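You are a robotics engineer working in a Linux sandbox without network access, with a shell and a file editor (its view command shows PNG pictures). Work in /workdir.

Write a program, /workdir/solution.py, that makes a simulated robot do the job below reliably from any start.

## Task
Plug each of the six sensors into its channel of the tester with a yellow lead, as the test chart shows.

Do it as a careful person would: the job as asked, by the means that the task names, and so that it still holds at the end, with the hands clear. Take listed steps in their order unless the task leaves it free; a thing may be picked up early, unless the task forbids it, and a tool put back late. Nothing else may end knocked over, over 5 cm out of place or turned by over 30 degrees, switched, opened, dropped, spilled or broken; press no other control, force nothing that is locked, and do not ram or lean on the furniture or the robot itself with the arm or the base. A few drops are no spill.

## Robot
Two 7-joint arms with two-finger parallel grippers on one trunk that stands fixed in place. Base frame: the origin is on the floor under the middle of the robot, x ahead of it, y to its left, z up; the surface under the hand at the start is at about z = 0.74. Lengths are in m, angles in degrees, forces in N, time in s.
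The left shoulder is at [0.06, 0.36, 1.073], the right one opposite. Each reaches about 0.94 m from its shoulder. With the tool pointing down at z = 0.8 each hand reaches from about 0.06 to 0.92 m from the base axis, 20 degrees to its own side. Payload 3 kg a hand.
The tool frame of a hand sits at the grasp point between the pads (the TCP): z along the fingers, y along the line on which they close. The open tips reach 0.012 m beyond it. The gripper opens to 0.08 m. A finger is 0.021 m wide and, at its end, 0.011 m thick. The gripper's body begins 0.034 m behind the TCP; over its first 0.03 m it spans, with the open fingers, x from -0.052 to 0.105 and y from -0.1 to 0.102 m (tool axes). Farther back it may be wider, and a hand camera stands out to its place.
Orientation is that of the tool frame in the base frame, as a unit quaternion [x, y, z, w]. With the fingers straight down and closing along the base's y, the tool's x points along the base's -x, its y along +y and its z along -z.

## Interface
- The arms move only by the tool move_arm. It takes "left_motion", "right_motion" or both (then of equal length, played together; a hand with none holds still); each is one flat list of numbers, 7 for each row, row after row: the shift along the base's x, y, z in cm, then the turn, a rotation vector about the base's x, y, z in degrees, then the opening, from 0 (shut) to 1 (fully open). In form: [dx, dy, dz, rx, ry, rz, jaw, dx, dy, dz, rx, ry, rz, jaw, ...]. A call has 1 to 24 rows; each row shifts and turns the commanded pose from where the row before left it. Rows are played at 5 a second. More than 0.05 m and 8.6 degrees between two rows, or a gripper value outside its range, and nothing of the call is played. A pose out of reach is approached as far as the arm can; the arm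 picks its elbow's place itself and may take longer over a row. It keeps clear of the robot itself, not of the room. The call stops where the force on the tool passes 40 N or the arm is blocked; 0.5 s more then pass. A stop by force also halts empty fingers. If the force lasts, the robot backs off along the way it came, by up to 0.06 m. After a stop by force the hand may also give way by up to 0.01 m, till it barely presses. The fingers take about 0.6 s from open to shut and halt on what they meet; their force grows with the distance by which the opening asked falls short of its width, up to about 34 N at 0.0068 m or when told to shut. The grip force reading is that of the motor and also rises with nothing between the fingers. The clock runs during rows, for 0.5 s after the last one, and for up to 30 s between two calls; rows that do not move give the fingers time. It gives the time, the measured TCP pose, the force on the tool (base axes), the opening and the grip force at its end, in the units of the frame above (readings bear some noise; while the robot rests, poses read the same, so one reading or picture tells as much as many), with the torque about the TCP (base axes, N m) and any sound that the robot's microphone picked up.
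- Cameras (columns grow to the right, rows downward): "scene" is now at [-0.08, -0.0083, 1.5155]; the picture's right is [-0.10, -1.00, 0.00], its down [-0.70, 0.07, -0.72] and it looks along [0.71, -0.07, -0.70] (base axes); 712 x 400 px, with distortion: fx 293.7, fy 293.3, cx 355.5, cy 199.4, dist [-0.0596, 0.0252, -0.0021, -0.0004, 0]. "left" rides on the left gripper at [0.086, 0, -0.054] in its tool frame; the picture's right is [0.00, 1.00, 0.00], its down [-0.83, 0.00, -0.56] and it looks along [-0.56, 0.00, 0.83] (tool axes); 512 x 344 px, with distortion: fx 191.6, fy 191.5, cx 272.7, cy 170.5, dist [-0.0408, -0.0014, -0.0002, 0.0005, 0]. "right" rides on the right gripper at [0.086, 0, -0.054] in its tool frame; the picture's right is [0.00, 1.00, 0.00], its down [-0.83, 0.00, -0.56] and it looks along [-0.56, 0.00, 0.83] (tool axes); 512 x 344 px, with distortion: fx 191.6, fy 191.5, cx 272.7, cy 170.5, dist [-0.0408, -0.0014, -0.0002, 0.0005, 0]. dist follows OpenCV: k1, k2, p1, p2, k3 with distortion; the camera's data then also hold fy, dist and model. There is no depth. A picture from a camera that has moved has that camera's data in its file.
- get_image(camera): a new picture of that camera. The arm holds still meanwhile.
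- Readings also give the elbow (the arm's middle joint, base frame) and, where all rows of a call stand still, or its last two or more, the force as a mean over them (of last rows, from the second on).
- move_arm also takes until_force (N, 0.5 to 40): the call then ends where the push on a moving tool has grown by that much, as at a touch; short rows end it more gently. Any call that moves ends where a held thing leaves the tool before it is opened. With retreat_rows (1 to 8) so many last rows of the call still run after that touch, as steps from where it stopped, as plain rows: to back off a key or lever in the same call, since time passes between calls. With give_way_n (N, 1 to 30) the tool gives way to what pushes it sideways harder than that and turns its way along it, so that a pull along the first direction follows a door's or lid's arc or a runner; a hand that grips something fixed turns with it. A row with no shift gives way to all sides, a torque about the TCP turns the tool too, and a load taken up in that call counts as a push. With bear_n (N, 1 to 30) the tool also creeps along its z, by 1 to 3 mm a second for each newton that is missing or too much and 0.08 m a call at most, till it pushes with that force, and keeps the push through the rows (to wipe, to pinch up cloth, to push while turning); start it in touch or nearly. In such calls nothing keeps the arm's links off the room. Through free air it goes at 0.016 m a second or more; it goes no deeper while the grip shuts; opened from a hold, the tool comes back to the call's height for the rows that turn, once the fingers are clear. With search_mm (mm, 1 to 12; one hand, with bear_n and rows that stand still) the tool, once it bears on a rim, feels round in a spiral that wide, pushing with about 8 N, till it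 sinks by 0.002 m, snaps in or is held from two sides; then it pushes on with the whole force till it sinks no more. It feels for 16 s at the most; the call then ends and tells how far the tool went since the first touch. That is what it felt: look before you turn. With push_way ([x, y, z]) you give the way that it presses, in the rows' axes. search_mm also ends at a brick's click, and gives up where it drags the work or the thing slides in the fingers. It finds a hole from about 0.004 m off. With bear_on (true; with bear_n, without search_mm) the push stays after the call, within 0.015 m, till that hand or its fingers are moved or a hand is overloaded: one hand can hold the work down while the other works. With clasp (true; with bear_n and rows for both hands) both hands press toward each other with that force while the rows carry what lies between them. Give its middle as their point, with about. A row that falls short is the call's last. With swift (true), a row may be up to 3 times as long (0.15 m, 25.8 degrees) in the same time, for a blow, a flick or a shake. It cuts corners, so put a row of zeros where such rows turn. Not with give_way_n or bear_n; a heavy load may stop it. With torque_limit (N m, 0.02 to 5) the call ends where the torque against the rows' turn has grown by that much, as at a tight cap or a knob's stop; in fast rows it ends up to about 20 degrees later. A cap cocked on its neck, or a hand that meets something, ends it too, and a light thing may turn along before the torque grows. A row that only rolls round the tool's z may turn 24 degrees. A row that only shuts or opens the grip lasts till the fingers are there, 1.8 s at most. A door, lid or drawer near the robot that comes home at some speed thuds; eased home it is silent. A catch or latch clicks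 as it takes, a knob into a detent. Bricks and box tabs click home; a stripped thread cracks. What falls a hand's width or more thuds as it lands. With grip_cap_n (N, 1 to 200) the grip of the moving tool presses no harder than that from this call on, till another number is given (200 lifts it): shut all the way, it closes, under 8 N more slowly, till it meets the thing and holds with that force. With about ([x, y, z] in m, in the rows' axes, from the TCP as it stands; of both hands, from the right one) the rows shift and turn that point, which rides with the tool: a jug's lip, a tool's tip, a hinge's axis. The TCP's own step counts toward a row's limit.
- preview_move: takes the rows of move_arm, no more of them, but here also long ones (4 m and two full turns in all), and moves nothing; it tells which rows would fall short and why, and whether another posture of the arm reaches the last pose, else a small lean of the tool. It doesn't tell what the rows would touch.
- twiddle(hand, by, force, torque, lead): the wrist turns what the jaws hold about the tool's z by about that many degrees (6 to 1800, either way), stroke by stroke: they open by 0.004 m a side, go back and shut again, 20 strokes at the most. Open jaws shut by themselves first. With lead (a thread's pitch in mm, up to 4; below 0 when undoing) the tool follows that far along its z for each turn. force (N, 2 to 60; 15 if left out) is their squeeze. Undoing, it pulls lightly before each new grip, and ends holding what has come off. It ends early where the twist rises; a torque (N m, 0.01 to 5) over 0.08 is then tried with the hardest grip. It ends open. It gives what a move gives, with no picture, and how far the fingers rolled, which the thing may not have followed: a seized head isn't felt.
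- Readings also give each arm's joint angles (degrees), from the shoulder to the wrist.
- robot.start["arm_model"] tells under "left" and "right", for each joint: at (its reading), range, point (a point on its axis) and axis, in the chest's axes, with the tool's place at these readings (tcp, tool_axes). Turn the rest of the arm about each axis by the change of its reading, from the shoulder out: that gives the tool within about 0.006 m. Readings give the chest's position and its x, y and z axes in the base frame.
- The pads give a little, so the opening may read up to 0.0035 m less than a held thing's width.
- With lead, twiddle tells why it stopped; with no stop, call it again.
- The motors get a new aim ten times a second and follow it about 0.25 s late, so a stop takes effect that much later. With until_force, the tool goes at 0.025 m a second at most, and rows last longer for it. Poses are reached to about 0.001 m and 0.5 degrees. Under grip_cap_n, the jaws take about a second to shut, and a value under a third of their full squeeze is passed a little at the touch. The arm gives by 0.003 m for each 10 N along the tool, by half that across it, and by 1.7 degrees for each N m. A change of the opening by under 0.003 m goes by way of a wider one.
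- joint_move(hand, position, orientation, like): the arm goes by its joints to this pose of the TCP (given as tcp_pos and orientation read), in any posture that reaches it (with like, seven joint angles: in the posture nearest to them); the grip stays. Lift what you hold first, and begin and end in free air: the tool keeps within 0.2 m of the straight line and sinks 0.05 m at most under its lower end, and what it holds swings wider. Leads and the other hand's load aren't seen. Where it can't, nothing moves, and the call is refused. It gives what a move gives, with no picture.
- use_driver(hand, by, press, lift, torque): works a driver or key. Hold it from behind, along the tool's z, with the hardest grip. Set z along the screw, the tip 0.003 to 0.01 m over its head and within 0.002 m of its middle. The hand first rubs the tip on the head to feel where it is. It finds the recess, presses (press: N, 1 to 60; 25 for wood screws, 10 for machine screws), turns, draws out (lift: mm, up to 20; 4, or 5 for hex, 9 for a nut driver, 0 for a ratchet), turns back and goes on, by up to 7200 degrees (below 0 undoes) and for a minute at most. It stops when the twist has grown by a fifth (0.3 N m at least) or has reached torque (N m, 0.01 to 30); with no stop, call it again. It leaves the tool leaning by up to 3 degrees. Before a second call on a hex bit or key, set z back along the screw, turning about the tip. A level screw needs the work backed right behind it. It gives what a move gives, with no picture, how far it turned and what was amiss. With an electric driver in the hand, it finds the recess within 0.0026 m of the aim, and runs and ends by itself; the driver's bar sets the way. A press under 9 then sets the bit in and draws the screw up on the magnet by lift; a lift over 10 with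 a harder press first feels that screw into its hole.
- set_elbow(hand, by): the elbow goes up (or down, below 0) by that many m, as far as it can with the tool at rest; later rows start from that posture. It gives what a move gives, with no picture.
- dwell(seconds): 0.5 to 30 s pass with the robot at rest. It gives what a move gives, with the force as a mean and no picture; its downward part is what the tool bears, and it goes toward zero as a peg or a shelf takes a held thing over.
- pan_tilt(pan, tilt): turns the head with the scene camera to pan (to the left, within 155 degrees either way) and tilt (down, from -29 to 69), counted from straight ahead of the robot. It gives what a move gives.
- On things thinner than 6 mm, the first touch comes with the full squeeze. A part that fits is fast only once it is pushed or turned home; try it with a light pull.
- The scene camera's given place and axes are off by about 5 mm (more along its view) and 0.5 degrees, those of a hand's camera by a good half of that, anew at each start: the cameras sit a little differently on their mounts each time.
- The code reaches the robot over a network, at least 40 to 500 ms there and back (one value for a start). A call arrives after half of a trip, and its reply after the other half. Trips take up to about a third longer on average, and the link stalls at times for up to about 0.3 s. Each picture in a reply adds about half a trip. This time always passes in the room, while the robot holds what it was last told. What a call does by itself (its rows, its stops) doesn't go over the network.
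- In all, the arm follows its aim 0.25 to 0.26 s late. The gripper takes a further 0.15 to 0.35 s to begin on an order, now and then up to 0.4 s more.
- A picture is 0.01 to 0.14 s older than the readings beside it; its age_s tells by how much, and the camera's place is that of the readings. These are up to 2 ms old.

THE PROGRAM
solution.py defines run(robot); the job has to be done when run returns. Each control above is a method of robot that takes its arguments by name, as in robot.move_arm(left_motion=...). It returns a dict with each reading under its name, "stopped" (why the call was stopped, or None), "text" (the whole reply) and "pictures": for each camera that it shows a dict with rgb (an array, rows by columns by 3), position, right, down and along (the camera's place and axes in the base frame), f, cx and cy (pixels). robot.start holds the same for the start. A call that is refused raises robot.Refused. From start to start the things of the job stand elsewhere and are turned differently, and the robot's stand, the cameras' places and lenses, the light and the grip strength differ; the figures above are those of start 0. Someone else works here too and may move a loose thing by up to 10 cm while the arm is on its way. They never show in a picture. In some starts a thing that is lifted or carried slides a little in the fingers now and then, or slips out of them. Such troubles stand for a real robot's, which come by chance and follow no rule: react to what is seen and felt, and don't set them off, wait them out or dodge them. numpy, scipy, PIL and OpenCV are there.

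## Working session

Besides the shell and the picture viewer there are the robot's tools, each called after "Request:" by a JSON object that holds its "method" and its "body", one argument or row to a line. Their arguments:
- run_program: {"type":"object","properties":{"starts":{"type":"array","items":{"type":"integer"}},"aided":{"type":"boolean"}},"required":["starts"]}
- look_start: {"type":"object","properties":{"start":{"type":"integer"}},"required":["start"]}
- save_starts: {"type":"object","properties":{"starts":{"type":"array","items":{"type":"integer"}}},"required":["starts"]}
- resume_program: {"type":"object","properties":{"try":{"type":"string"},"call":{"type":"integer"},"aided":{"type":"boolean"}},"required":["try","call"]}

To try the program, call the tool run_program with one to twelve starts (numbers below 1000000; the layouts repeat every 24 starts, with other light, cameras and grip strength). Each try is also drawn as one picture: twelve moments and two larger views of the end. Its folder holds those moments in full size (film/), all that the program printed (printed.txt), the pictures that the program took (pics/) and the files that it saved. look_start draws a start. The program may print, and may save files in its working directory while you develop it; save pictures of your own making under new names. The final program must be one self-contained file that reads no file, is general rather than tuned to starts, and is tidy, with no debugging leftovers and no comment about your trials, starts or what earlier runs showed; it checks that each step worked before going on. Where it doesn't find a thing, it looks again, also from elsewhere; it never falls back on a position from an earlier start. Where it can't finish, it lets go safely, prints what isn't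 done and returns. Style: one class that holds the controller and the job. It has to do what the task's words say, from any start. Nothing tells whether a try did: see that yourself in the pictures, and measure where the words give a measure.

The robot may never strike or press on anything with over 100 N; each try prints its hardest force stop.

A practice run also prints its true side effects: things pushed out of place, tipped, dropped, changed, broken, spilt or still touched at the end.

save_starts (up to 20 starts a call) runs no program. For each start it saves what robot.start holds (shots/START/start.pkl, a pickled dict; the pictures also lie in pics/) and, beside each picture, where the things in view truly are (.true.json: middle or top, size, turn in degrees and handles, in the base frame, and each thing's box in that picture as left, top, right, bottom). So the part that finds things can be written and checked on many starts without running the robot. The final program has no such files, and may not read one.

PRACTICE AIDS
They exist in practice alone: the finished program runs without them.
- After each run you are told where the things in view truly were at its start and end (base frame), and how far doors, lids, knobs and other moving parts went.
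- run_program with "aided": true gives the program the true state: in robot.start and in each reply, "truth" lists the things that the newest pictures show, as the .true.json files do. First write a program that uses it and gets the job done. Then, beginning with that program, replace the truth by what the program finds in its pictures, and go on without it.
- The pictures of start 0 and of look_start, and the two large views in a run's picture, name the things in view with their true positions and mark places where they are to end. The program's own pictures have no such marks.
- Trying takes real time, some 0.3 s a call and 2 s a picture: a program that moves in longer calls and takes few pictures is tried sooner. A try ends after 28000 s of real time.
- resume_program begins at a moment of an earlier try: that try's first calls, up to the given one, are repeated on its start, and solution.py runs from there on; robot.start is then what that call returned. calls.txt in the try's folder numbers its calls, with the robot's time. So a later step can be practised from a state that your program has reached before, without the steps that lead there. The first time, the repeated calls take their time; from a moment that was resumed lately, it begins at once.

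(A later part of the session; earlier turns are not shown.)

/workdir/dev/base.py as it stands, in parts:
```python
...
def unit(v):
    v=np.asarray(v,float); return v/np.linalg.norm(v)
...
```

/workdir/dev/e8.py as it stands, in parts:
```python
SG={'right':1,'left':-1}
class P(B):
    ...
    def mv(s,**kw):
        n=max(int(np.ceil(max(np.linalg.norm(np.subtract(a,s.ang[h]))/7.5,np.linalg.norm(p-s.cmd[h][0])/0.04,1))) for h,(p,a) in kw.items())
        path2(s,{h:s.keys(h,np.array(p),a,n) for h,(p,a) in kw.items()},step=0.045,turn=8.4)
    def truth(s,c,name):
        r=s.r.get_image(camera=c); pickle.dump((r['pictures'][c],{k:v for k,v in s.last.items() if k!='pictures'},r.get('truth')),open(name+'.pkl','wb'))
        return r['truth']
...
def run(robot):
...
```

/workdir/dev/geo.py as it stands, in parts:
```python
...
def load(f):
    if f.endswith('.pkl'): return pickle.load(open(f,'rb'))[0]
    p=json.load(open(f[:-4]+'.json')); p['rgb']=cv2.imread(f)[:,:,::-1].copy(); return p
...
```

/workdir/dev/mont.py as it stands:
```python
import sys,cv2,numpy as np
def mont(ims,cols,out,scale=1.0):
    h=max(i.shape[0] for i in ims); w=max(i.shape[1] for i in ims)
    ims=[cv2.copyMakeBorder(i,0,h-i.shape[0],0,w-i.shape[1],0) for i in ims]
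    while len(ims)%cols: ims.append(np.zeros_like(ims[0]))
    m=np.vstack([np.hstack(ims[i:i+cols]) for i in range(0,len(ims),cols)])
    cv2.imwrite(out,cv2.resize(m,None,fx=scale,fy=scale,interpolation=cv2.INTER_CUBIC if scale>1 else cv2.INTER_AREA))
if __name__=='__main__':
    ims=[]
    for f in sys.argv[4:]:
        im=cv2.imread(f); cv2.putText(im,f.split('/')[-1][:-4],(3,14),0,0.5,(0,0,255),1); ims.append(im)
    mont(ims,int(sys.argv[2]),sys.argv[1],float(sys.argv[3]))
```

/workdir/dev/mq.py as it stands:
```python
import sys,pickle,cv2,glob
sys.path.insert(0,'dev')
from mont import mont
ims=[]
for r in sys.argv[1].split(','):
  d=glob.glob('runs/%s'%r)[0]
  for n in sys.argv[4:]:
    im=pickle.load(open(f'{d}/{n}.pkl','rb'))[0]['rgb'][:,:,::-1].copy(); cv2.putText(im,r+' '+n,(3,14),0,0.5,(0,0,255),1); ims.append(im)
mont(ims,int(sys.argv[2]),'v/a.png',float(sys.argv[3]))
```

```bash
cd /workdir; python3 dev/mq.py 014_start24,014_start48,014_start72,014_start96 4 0.95 0i 1i 3i 3h; cp v/a.png v/b.png; for s in 24 48 72 96 120 144; do echo == $s; grep -E "VARIANT|test plug" runs/014_start$s/printed.txt | awk 'NR%3==2||NR==1' | cut -c22-110; grep -c snap runs/014_start$s/printed.txt;  done
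```

```text
== 24

 'centre': [0.668, -0.251, 0.942], 'size': [0.014, 0.014, 0.05], 'yaw': 104.0, 'tilt': 2,
 'centre': [0.667, 0.254, 0.938], 'size': [0.014, 0.014, 0.05], 'yaw': -99.0, 'tilt': 1, 
 'centre': [0.7, -0.301, 0.95], 'size': [0.014, 0.014, 0.05], 'yaw': 102.0, 'tilt': 9, 'f
 'centre': [0.614, 0.241, 0.94], 'size': [0.014, 0.014, 0.05], 'yaw': -97.0, 'tilt': 7, '
 'centre': [0.662, -0.16, 0.88], 'size': [0.014, 0.014, 0.05], 'yaw': 164.0, 'tilt': 23, 
 'centre': [0.675, 0.25, 0.94], 'size': [0.014, 0.014, 0.05], 'yaw': -103.0, 'tilt': 2, '
9
== 48

 'centre': [0.646, -0.248, 0.942], 'size': [0.014, 0.014, 0.05], 'yaw': 73.0, 'tilt': 2, 
 'centre': [0.653, 0.253, 0.937], 'size': [0.014, 0.014, 0.05], 'yaw': -78.0, 'tilt': 1, 
 'centre': [0.651, -0.25, 0.942], 'size': [0.014, 0.014, 0.05], 'yaw': 74.0, 'tilt': 2, '
 'centre': [0.652, 0.25, 0.94], 'size': [0.014, 0.014, 0.05], 'yaw': -80.0, 'tilt': 1, 'f
 'centre': [0.65, -0.15, 0.817], 'size': [0.014, 0.014, 0.05], 'yaw': 90.0, 'tilt': 1, 'f
 'centre': [0.714, 0.209, 0.941], 'size': [0.014, 0.014, 0.05], 'yaw': -111.0, 'tilt': 11
11
== 72

 'centre': [0.61, -0.246, 0.941], 'size': [0.014, 0.014, 0.05], 'yaw': 14.0, 'tilt': 3, '
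 'centre': [0.599, 0.237, 0.939], 'size': [0.014, 0.014, 0.05], 'yaw': -14.0, 'tilt': 1, 
 'centre': [0.616, -0.246, 0.943], 'size': [0.014, 0.014, 0.05], 'yaw': 12.0, 'tilt': 4, 
 'centre': [0.659, 0.241, 0.938], 'size': [0.014, 0.014, 0.05], 'yaw': -17.0, 'tilt': 9, 
 'centre': [0.65, -0.15, 0.817], 'size': [0.014, 0.014, 0.05], 'yaw': 0.0, 'tilt': 1, 'fo
 'centre': [0.629, 0.25, 0.938], 'size': [0.014, 0.014, 0.05], 'yaw': -15.0, 'tilt': 5, '
11
== 96

 'centre': [0.607, -0.23, 0.942], 'size': [0.014, 0.014, 0.05], 'yaw': -12.0, 'tilt': 1, 
 'centre': [0.614, 0.233, 0.938], 'size': [0.014, 0.014, 0.05], 'yaw': 8.0, 'tilt': 2, 'f
 'centre': [0.61, -0.231, 0.941], 'size': [0.014, 0.014, 0.05], 'yaw': -10.0, 'tilt': 2, 
 'centre': [0.61, 0.232, 0.94], 'size': [0.014, 0.014, 0.05], 'yaw': 10.0, 'tilt': 2, 'fo
 'centre': [0.65, -0.15, 0.817], 'size': [0.014, 0.014, 0.05], 'yaw': 0.0, 'tilt': 1, 'fo
 'centre': [0.611, 0.245, 0.94], 'size': [0.014, 0.014, 0.05], 'yaw': -10.0, 'tilt': 2, '
11
== 120

 'centre': [0.598, -0.249, 0.944], 'size': [0.014, 0.014, 0.05], 'yaw': -37.0, 'tilt': 2,
 'centre': [0.598, 0.265, 0.94], 'size': [0.014, 0.014, 0.05], 'yaw': 30.0, 'tilt': 2, 'f
 'centre': [0.596, -0.267, 0.944], 'size': [0.014, 0.014, 0.05], 'yaw': -31.0, 'tilt': 2,
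 'centre': [0.597, 0.249, 0.943], 'size': [0.014, 0.014, 0.05], 'yaw': 36.0, 'tilt': 3, '
 'centre': [0.65, -0.15, 0.817], 'size': [0.014, 0.014, 0.05], 'yaw': 0.0, 'tilt': 1, 'fo
 'centre': [0.589, 0.279, 0.942], 'size': [0.014, 0.014, 0.05], 'yaw': 3.0, 'tilt': 3, 'f
11
== 144

 'centre': [0.599, -0.252, 0.944], 'size': [0.014, 0.014, 0.05], 'yaw': -35.0, 'tilt': 2,
 'centre': [0.601, 0.267, 0.941], 'size': [0.014, 0.014, 0.05], 'yaw': 32.0, 'tilt': 3, '
 'centre': [0.597, -0.263, 0.945], 'size': [0.014, 0.014, 0.05], 'yaw': -32.0, 'tilt': 2,
 'centre': [0.596, 0.26, 0.942], 'size': [0.014, 0.014, 0.05], 'yaw': 32.0, 'tilt': 2, 'f
 'centre': [0.649, -0.15, 0.817], 'size': [0.014, 0.014, 0.05], 'yaw': 0.0, 'tilt': 2, 'f
 'centre': [0.587, 0.272, 0.943], 'size': [0.014, 0.014, 0.05], 'yaw': 6.0, 'tilt': 2, 'f
11
```

View /workdir/v/b.png

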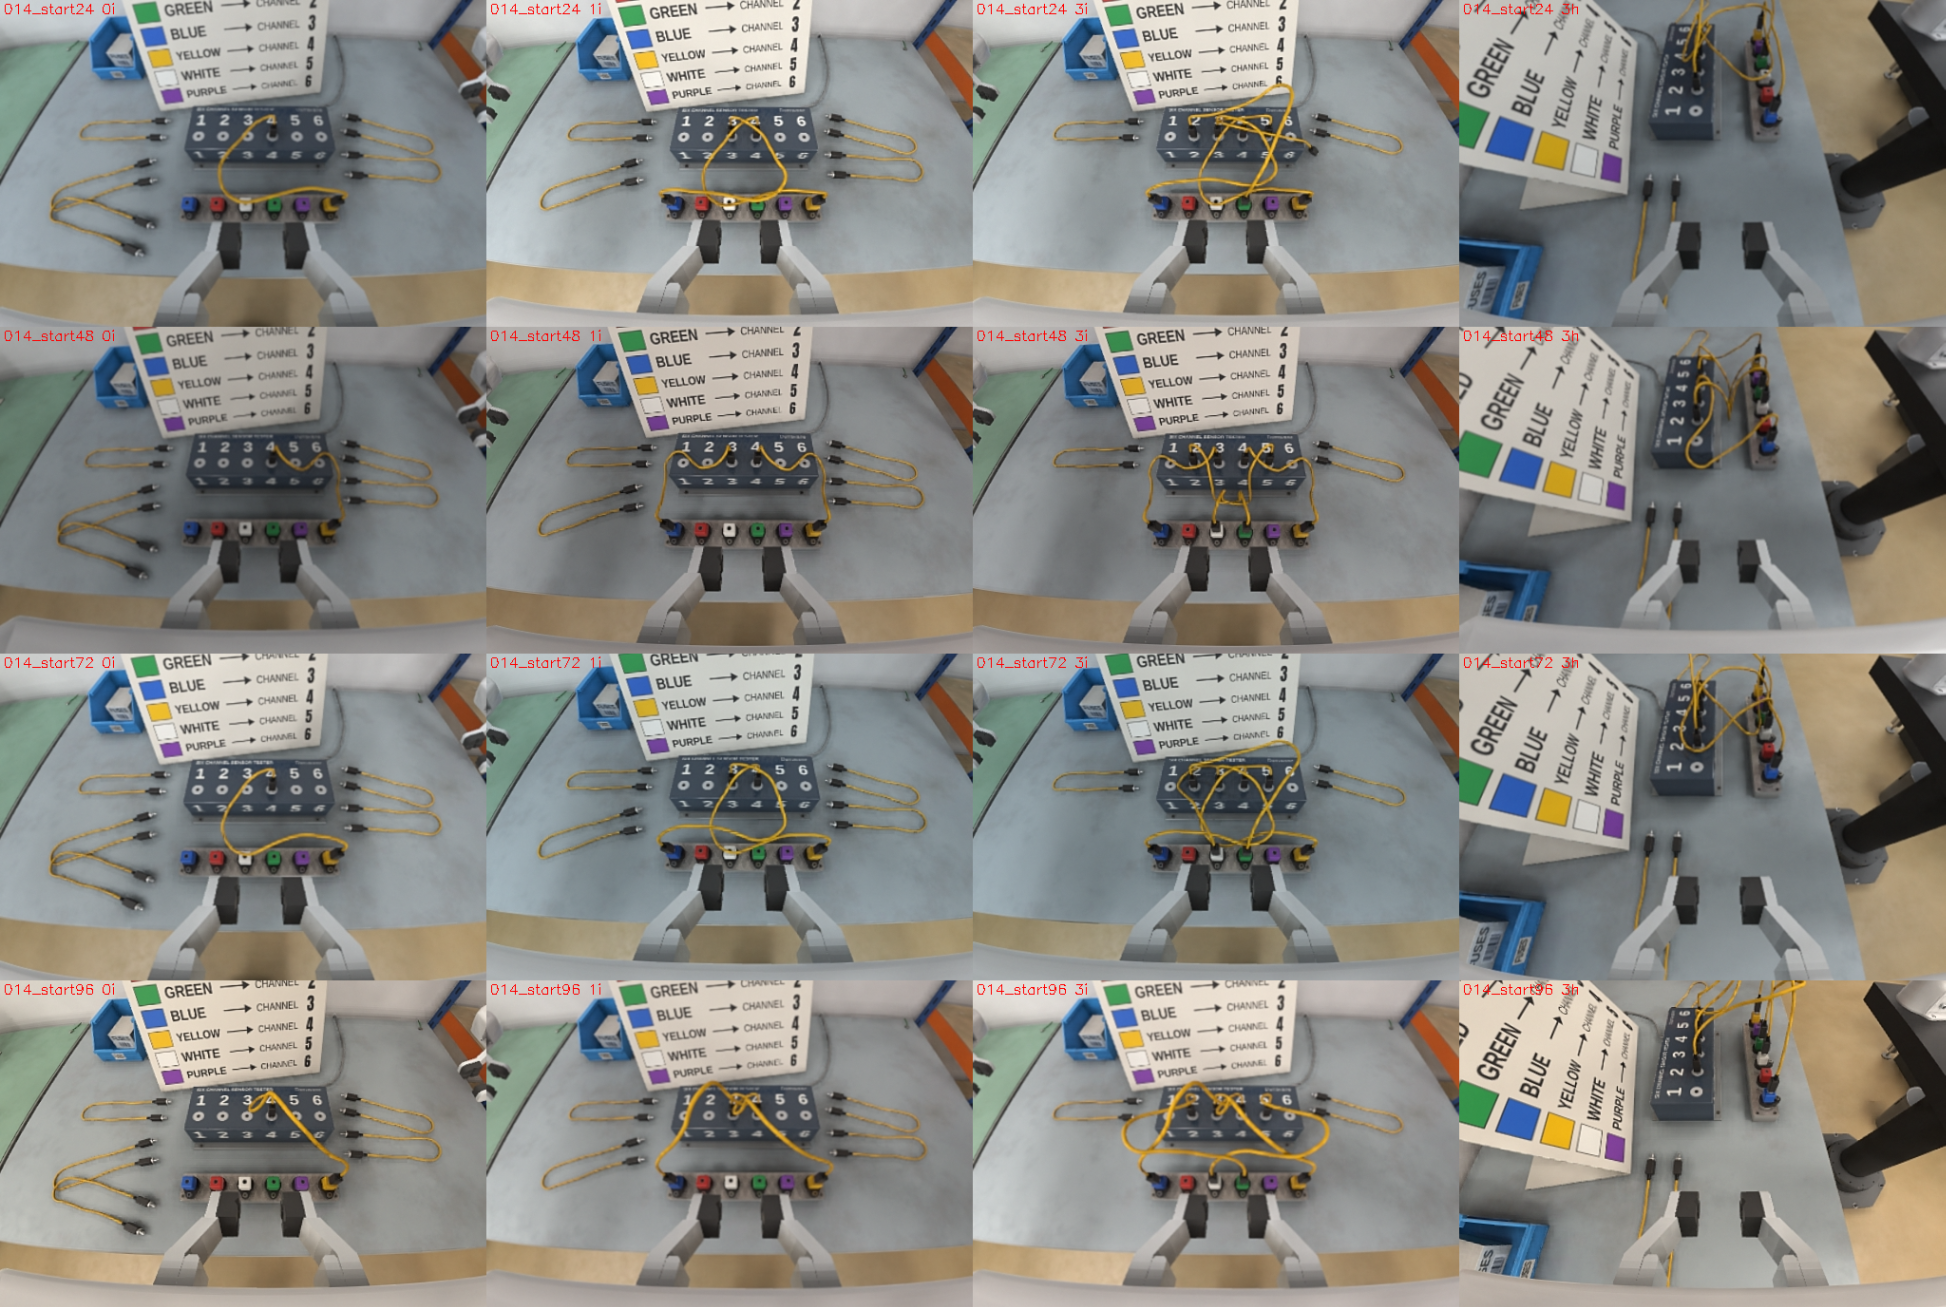

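```bash
cd /workdir; cat > dev/lay.py <<'E'
import json,numpy as np,pickle
exec(open('dev/base.py').read().split('class B')[0]); exec(open('dev/kin.py').read())
for s in range(24):
    t=json.load(open(f'shots/{s}/pics/000_scene.true.json')); t=t['things'] if isinstance(t,dict) else t
    L=[]
    for i,x in enumerate(t):
        if x['name']=='test lead':
            c=np.array(x['corners']); g=np.sign(x['centre'][1]); o=np.argsort(np.abs(c[:,1])); a,b=c[o[:2]],c[o[2:]]; d=unit((b.mean(0)-a.mean(0))*[1,1,0])
            p=a[np.argsort(a[:,0])]-d*0.022
            L.append((g,p[0,0],f"{p[0,0]:.2f}/{p[1,0]:.2f} y{abs(p[:,1].mean()):.2f} {np.degrees(np.arctan2(d[0],abs(d[1]))):+3.0f} z{int(round(x['centre'][2]*1000))%10}{int(round(x['top_z']*1000))-740:2d}"))
    L.sort(key=lambda l:(-l[0],l[1])); print(f'{s:2d}',' | '.join(l[2] for l in L))
E
python3 dev/lay.py
```

```text
 0 0.58/0.63 y0.19 +13 z5 7 | 0.71/0.75 y0.21 -20 z3 7 | 0.81/0.86 y0.21  -0 z3 7 | 0.57/0.61 y0.21 -18 z3 7 | 0.72/0.77 y0.24  -3 z3 7 | 0.83/0.87 y0.25 -16 z3 7
 1 0.67/0.71 y0.18  +5 z4 7 | 0.67/0.72 y0.27 +10 z3 7 | 0.80/0.85 y0.23  +9 z3 7 | 0.58/0.62 y0.26 -24 z2 7 | 0.67/0.71 y0.25  -5 z3 7 | 0.81/0.86 y0.28  -4 z3 7
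 2 0.56/0.61 y0.16 -10 z3 7 | 0.69/0.74 y0.23 +21 z4 8 | 0.81/0.86 y0.21 -28 z4 8 | 0.59/0.64 y0.28 +16 z3 7 | 0.70/0.75 y0.25  -4 z3 7 | 0.82/0.86 y0.27 -20 z3 7
 3 0.62/0.67 y0.21  +9 z4 7 | 0.70/0.75 y0.21  -5 z4 7 | 0.83/0.87 y0.22  +1 z3 7 | 0.67/0.72 y0.25 -10 z3 7 | 0.73/0.78 y0.33 +13 z4 7 | 0.82/0.87 y0.25 -13 z3 7
 4 0.59/0.64 y0.20  -5 z3 7 | 0.70/0.75 y0.23  -1 z3 7 | 0.86/0.91 y0.20 -24 z3 7 | 0.58/0.63 y0.23  +7 z3 7 | 0.70/0.74 y0.23 +16 z3 7 | 0.82/0.86 y0.26 +24 z3 7
 5 0.60/0.65 y0.17  +0 z3 7 | 0.69/0.74 y0.18  +7 z4 7 | 0.82/0.86 y0.21 -29 z4 7 | 0.60/0.65 y0.27  -5 z3 7 | 0.70/0.74 y0.24 +31 z3 7 | 0.85/0.89 y0.24 +10 z3 7
 6 0.59/0.63 y0.23  -4 z3 7 | 0.68/0.72 y0.21 +31 z4 8 | 0.77/0.82 y0.21  -4 z6 7 | 0.61/0.65 y0.30 -30 z3 7 | 0.70/0.74 y0.23 -15 z3 7 | 0.84/0.89 y0.28 -15 z3 7
 7 0.61/0.66 y0.21  -7 z3 7 | 0.68/0.72 y0.15 -34 z4 7 | 0.77/0.82 y0.20  -2 z3 7 | 0.62/0.66 y0.30  +4 z3 7 | 0.70/0.75 y0.23  +5 z3 7 | 0.80/0.84 y0.23 +28 z3 7
 8 0.59/0.63 y0.23 -22 z3 7 | 0.71/0.75 y0.19 +26 z3 7 | 0.84/0.88 y0.22  +2 z3 7 | 0.58/0.62 y0.25  +2 z3 7 | 0.68/0.72 y0.24 +28 z3 7 | 0.84/0.88 y0.27  -8 z3 7
 9 0.58/0.62 y0.18 +26 z3 7 | 0.72/0.77 y0.18  -4 z3 7 | 0.87/0.92 y0.21  +7 z3 7 | 0.60/0.64 y0.25 +28 z4 7 | 0.71/0.75 y0.24  -5 z4 7 | 0.82/0.87 y0.28  -5 z3 7
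10 0.59/0.64 y0.18  -5 z3 7 | 0.71/0.75 y0.22 -25 z3 7 | 0.82/0.86 y0.19 -31 z3 7 | 0.59/0.63 y0.22  -2 z3 7 | 0.70/0.74 y0.27  -5 z4 7 | 0.78/0.83 y0.25 -23 z3 7
11 0.59/0.64 y0.21 -13 z3 7 | 0.70/0.75 y0.22  -8 z4 7 | 0.81/0.85 y0.19 -22 z3 7 | 0.59/0.64 y0.26  +9 z3 7 | 0.68/0.72 y0.20  -4 z3 7 | 0.81/0.86 y0.27 -20 z3 7
12 0.58/0.62 y0.21 +34 z4 7 | 0.70/0.74 y0.21  +5 z510 | 0.80/0.85 y0.17 -19 z4 7 | 0.57/0.62 y0.26 +24 z4 7 | 0.71/0.76 y0.25  -9 z4 8 | 0.79/0.84 y0.25  -2 z3 7
13 0.59/0.64 y0.18 -10 z3 7 | 0.71/0.75 y0.21 -26 z3 7 | 0.80/0.84 y0.19 -21 z3 7 | 0.60/0.64 y0.23 -19 z3 7 | 0.72/0.77 y0.26  +6 z3 7 | 0.83/0.88 y0.22 +18 z3 7
14 0.57/0.62 y0.22 -13 z3 7 | 0.67/0.72 y0.21  -0 z3 7 | 0.88/0.92 y0.20 -22 z3 7 | 0.58/0.63 y0.29  -3 z3 7 | 0.61/0.66 y0.22 +27 z3 7 | 0.77/0.82 y0.28  +8 z3 7
15 0.60/0.65 y0.18  -1 z3 7 | 0.69/0.73 y0.23  +9 z3 7 | 0.80/0.84 y0.23  -9 z3 7 | 0.60/0.65 y0.24  -2 z3 7 | 0.71/0.76 y0.28  +6 z3 7 | 0.82/0.87 y0.27 +19 z3 7
16 0.61/0.66 y0.18 -10 z3 7 | 0.72/0.77 y0.19  +5 z3 7 | 0.80/0.85 y0.22 +12 z3 7 | 0.62/0.67 y0.24  +6 z3 7 | 0.71/0.76 y0.23  +5 z3 7 | 0.84/0.89 y0.28 +17 z3 7
17 0.62/0.67 y0.24  +7 z3 7 | 0.71/0.76 y0.23 +17 z3 7 | 0.81/0.86 y0.21 +11 z3 7 | 0.60/0.65 y0.28  +0 z3 7 | 0.71/0.76 y0.27 +15 z4 7 | 0.80/0.85 y0.24 -14 z3 7
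18 0.61/0.66 y0.21 -14 z3 7 | 0.71/0.76 y0.16  -8 z3 7 | 0.77/0.82 y0.23  -8 z3 7 | 0.58/0.62 y0.26 +10 z3 7 | 0.67/0.72 y0.24 -12 z5 7 | 0.81/0.86 y0.26 -13 z3 7
19 0.59/0.64 y0.22  +5 z3 7 | 0.70/0.75 y0.21  +5 z3 7 | 0.82/0.86 y0.21 -11 z3 7 | 0.61/0.66 y0.24  -9 z3 7 | 0.71/0.76 y0.23 -10 z3 7 | 0.83/0.88 y0.27  +8 z3 7
20 0.59/0.64 y0.21 +18 z3 7 | 0.72/0.77 y0.16  -6 z3 7 | 0.84/0.89 y0.21  -8 z3 7 | 0.57/0.61 y0.24  -4 z3 7 | 0.71/0.76 y0.28 +10 z3 7 | 0.81/0.86 y0.24  -5 z3 7
21 0.59/0.63 y0.17 +15 z3 7 | 0.72/0.76 y0.20 +15 z3 7 | 0.87/0.92 y0.18 -19 z3 7 | 0.58/0.62 y0.22 -33 z1 7 | 0.68/0.73 y0.24 +21 z4 7 | 0.77/0.82 y0.27 -24 z5 8
22 0.58/0.62 y0.22 -30 z2 7 | 0.68/0.72 y0.17 -25 z3 7 | 0.79/0.83 y0.22 -28 z3 7 | 0.60/0.65 y0.24  -6 z4 8 | 0.70/0.75 y0.28 -28 z4 7 | 0.81/0.86 y0.25  +8 z3 7
23 0.63/0.68 y0.26 -19 z4 7 | 0.67/0.72 y0.20 -12 z3 7 | 0.80/0.84 y0.22 +21 z3 7 | 0.61/0.64 y0.28 +28 z4 7 | 0.72/0.77 y0.30  +1 z4 7 | 0.80/0.85 y0.29  +7 z3 7
```

```bash
cd /workdir; python3 - <<'E'
s=open('dev/e8.py').read().split('def run')[0]
s='import builtins\n_log=open("log.txt","w")\ndef print(*a): builtins.print(*a,file=_log,flush=True)\n'+s+'''def run(robot):
    b=P(robot)
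    def both(p,a,name,hs=SG):
        b.mv(**{h:(np.array([p[0],-0.03-SG[h]*p[1],p[2]]),a) for h in hs})
        for h in hs: b.truth(h,name+h[0])
    b.mv(**{h:(np.array([0.55,-g*0.3,1.1]),(-180,0)) for h,g in SG.items()})
    b.mv(**{h:(np.array([0.72,-0.03-g*0.33,1.0]),(-260,45)) for h,g in SG.items()})
    both((0.72,0.26,0.95),(-270,59),'side')
    b.mv(**{h:(np.array([0.65,-g*0.3,1.05]),(-180,0)) for h,g in SG.items()})
    both((0.72,0.24,0.98),(-90,-10),'top')
    b.mv(**{h:(np.array([0.55,-g*0.33,1.08]),(-60,30)) for h,g in SG.items()}); b.truth('scene','scene')
    both((0.56,0.17,1.02),(0,50),'far')
    both((0.58,0.125,0.9),(0,66),'front')
    both((0.62,0.125,1.02),(0,95),'chart')
'''
open('dev/e10.py','w').write(s)
E
cat dev/base.py dev/e10.py > solution.py
```

```text
(no output)
```

Request:
{"method": "run_program", "body": {
  "starts": [240],
  "aided": true
}}

```text
start 240: the program ran to its end; ended at 31 s after 20 calls; force stops 0; side effects: none; picture: runs/015_start240/film.png
truly, at the start (base frame, m): test lead middle [0.631, 0.305, 0.745]; test plug middle [0.576, 0.197, 0.747], turned -12.0 degrees; test plug middle [0.623, 0.188, 0.747], turned 3.0 degrees; test lead middle [0.691, 0.323, 0.743]; test plug middle [0.705, 0.205, 0.747], turned 115.0 degrees; test plug middle [0.748, 0.218, 0.747], turned 81.0 degrees; test lead middle [0.838, 0.327, 0.743]; test plug middle [0.813, 0.21, 0.747], turned 96.0 degrees; test plug middle [0.861, 0.209, 0.747], turned 76.0 degrees; test lead middle [0.556, -0.323, 0.743]; test plug middle [0.569, -0.205, 0.747], turned -56.0 degrees; test plug middle [0.615, -0.22, 0.747], turned -95.0 degrees; test lead middle [0.739, -0.351, 0.743]; test plug middle [0.721, -0.233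, 0.747], turned -87.0 degrees; test plug middle [0.769, -0.235, 0.747], turned -106.0 degrees; test lead middle [0.818, -0.364, 0.743]
truly, at the end (base frame, m): test lead middle [0.631, 0.305, 0.745]; test lead middle [0.691, 0.323, 0.743]; test plug middle [0.705, 0.205, 0.747], turned 115.0 degrees; test plug middle [0.748, 0.218, 0.747], turned 81.0 degrees; test lead middle [0.838, 0.327, 0.743]; test plug middle [0.813, 0.21, 0.747], turned 96.0 degrees; test plug middle [0.861, 0.209, 0.747], turned 76.0 degrees; test lead middle [0.556, -0.323, 0.743]; test lead middle [0.739, -0.351, 0.743]; test plug middle [0.721, -0.233, 0.747], turned -87.0 degrees; test plug middle [0.769, -0.235, 0.747], turned -106.0 degrees; test lead middle [0.818, -0.364, 0.743]; test plug middle [0.829, -0.245, 0.747], turned -100.0 degrees; test plug middle [0.875, -0.258, 0.747], turned -119.0 degrees; test chart middle [1.023, 0.029, 0.873], turned -81.0 degrees
```

```bash
cd /workdir; cut -c1-170 runs/015*/log.txt; python3 dev/mq.py 015_start240 4 0.95 sidel sider topl topr farl farr frontl frontr chartl chartr
```

```text
r t 1.6 [ 0.5501 -0.3012  1.1014] err [ 0.1 -1.2  1.4] rot 0.2 J [  7 -10   0 126   0  65   7] 0.0798
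l t 1.6 [0.5509 0.3012 1.1001] err [0.9 1.2 0.1] rot 0.0 J [  4 -10   3 126   1  64   6] 0.0799
r t 5.2 [ 0.7207 -0.3603  1.0004] err [ 0.7 -0.3  0.4] rot 0.2 J [-8 34 -4 84 44 85 55] 0.0798
l t 5.2 [0.7206 0.3014 0.9999] err [ 0.6  1.4 -0.1] rot 0.3 J [-7 32  1 88 43 80 58] 0.0799
r t 7.0 [ 0.721  -0.2906  0.9495] err [ 1.  -0.6 -0.5] rot 0.3 J [-8 35  1 95 61 76 52] 0.0798
l t 7.0 [0.7213 0.2314 0.9497] err [ 1.3  1.4 -0.3] rot 0.2 J [-7 34  6 96 61 70 54] 0.0799
r t 12.4 [ 0.6505 -0.3002  1.0503] err [ 0.5 -0.2  0.3] rot 0.2 J [  6   9   0 110   0  61   6] 0.0798
l t 12.4 [0.65   0.3015 1.0496] err [ 0.   1.5 -0.4] rot 0.3 J [  3   9   3 110  -1  61   6] 0.0799
r t 16.0 [ 0.72   -0.2707  0.98  ] err [ 0.  -0.7  0. ] rot 0.3 J [ -4  25  12  98   6  56 -87] 0.0798
l t 16.0 [0.7208 0.2111 0.9804] err [0.8 1.1 0.4] rot 0.3 J [ -4  27  16  96   3  56 -80] 0.0799
r t 19.8 [ 0.5502 -0.3293  1.0809] err [0.2 0.7 0.9] rot 0.3 J [  0 -14  10 137 -33  51 -90] 0.0798
l t 19.8 [0.5506 0.3307 1.0804] err [0.6 0.7 0.4] rot 0.2 J [ -3 -14  13 137 -33  51 -90] 0.0799
r t 23.2 [ 0.5596 -0.2003  1.0196] err [-0.4 -0.3 -0.4] rot 0.2 J [  -3   -7   16  140 -112    9  -59] 0.0798
l t 23.2 [0.5594 0.1395 1.0193] err [-0.6 -0.5 -0.7] rot 0.4 J [  -2   -4   23  139 -101   15  -64] 0.0799
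r t 26.5 [ 0.5795 -0.1549  0.9   ] err [-0.5  0.1  0. ] rot 0.2 J [   5   14   21  140 -144   44  -22] 0.0798
l t 26.5 [0.5802 0.0953 0.8998] err [ 0.2  0.3 -0.2] rot 0.3 J [   5   18   27  135 -135   48  -28] 0.0799
r t 29.8 [ 0.6208 -0.1552  1.0207] err [ 0.8 -0.2  0.7] rot 0.2 J [   7    8   20  142 -151   69  -17] 0.0798
l t 29.8 [0.6196 0.0963 1.0197] err [-0.4  1.3 -0.3] rot 0.3 J [   8   13   26  137 -145   71  -22] 0.0799
```

View /workdir/v/a.png

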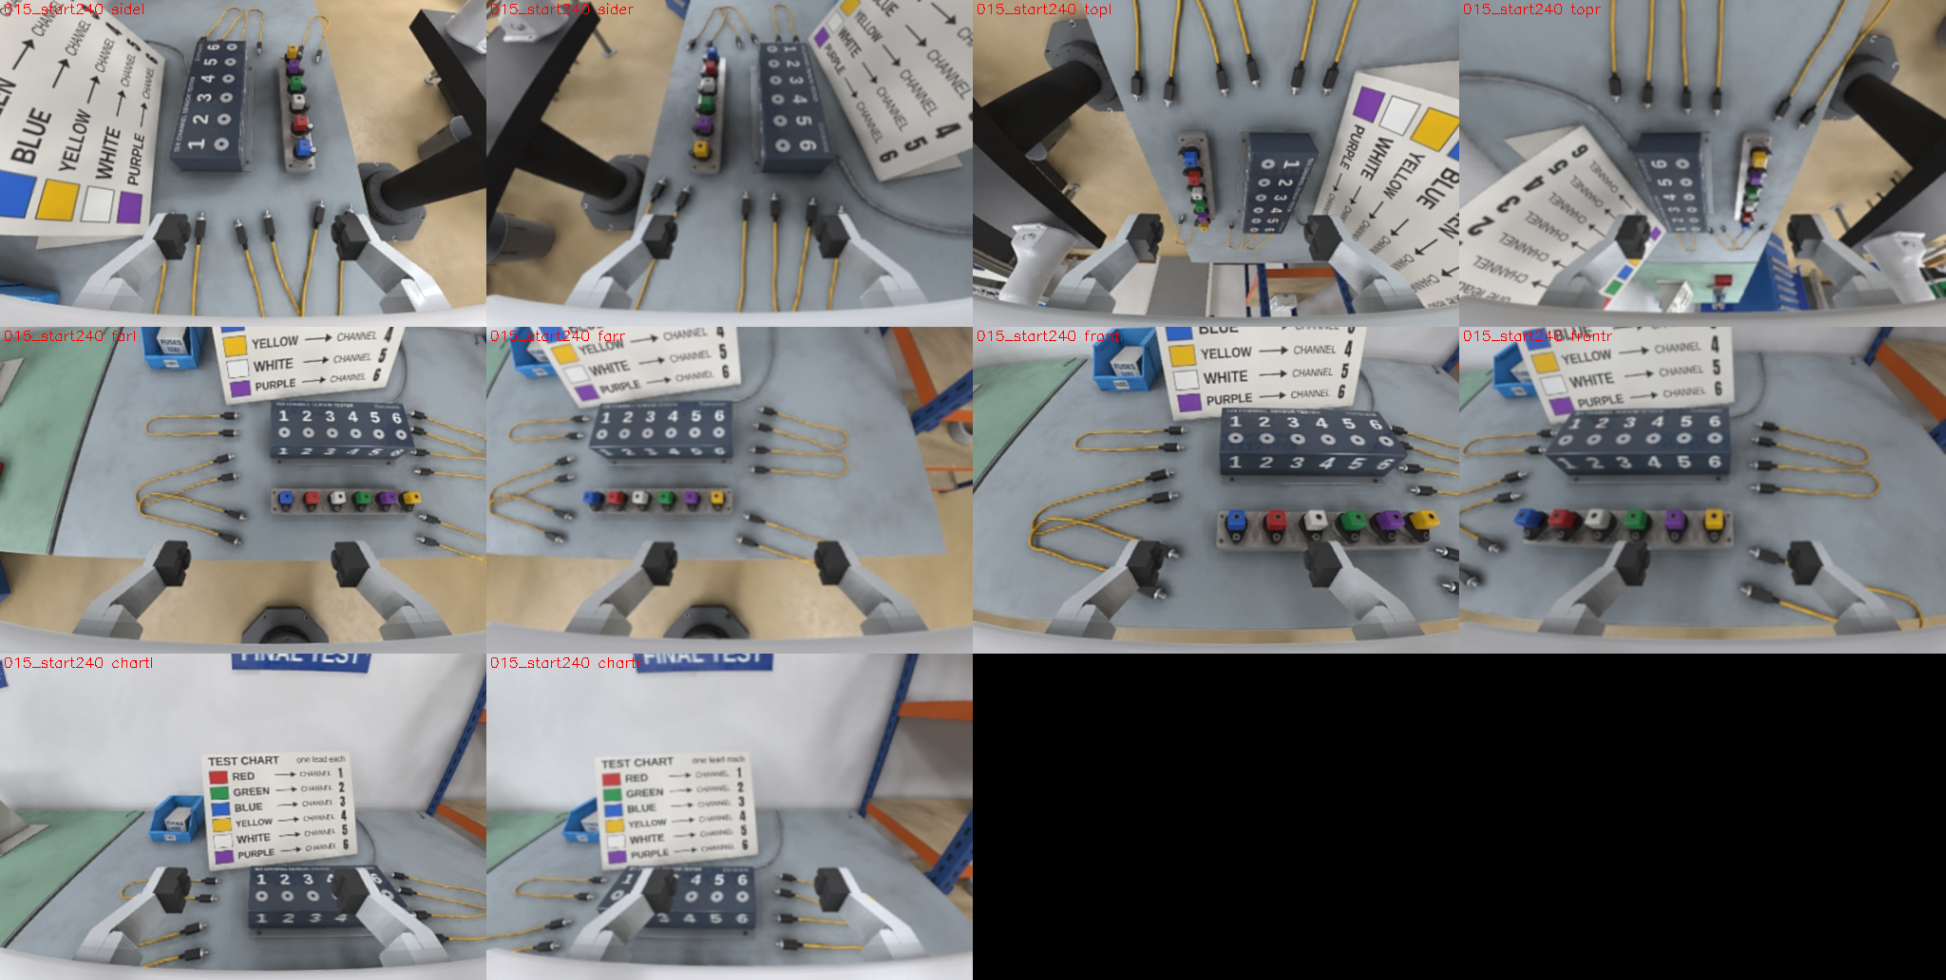

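```bash
cd /workdir; python3 - <<'E'
s=open('dev/e10.py').read()
s=s.replace("both((0.72,0.24,0.98),(-90,-10),'top')","both((0.72,0.22,1.0),(-90,14),'top')")
s=s.replace("both((0.62,0.125,1.02),(0,95),'chart')","both((0.76,0.125,0.98),(0,88),'chart')")
open('dev/e10.py','w').write(s)
E
cat dev/base.py dev/e10.py > solution.py
```

```text
(no output)
```

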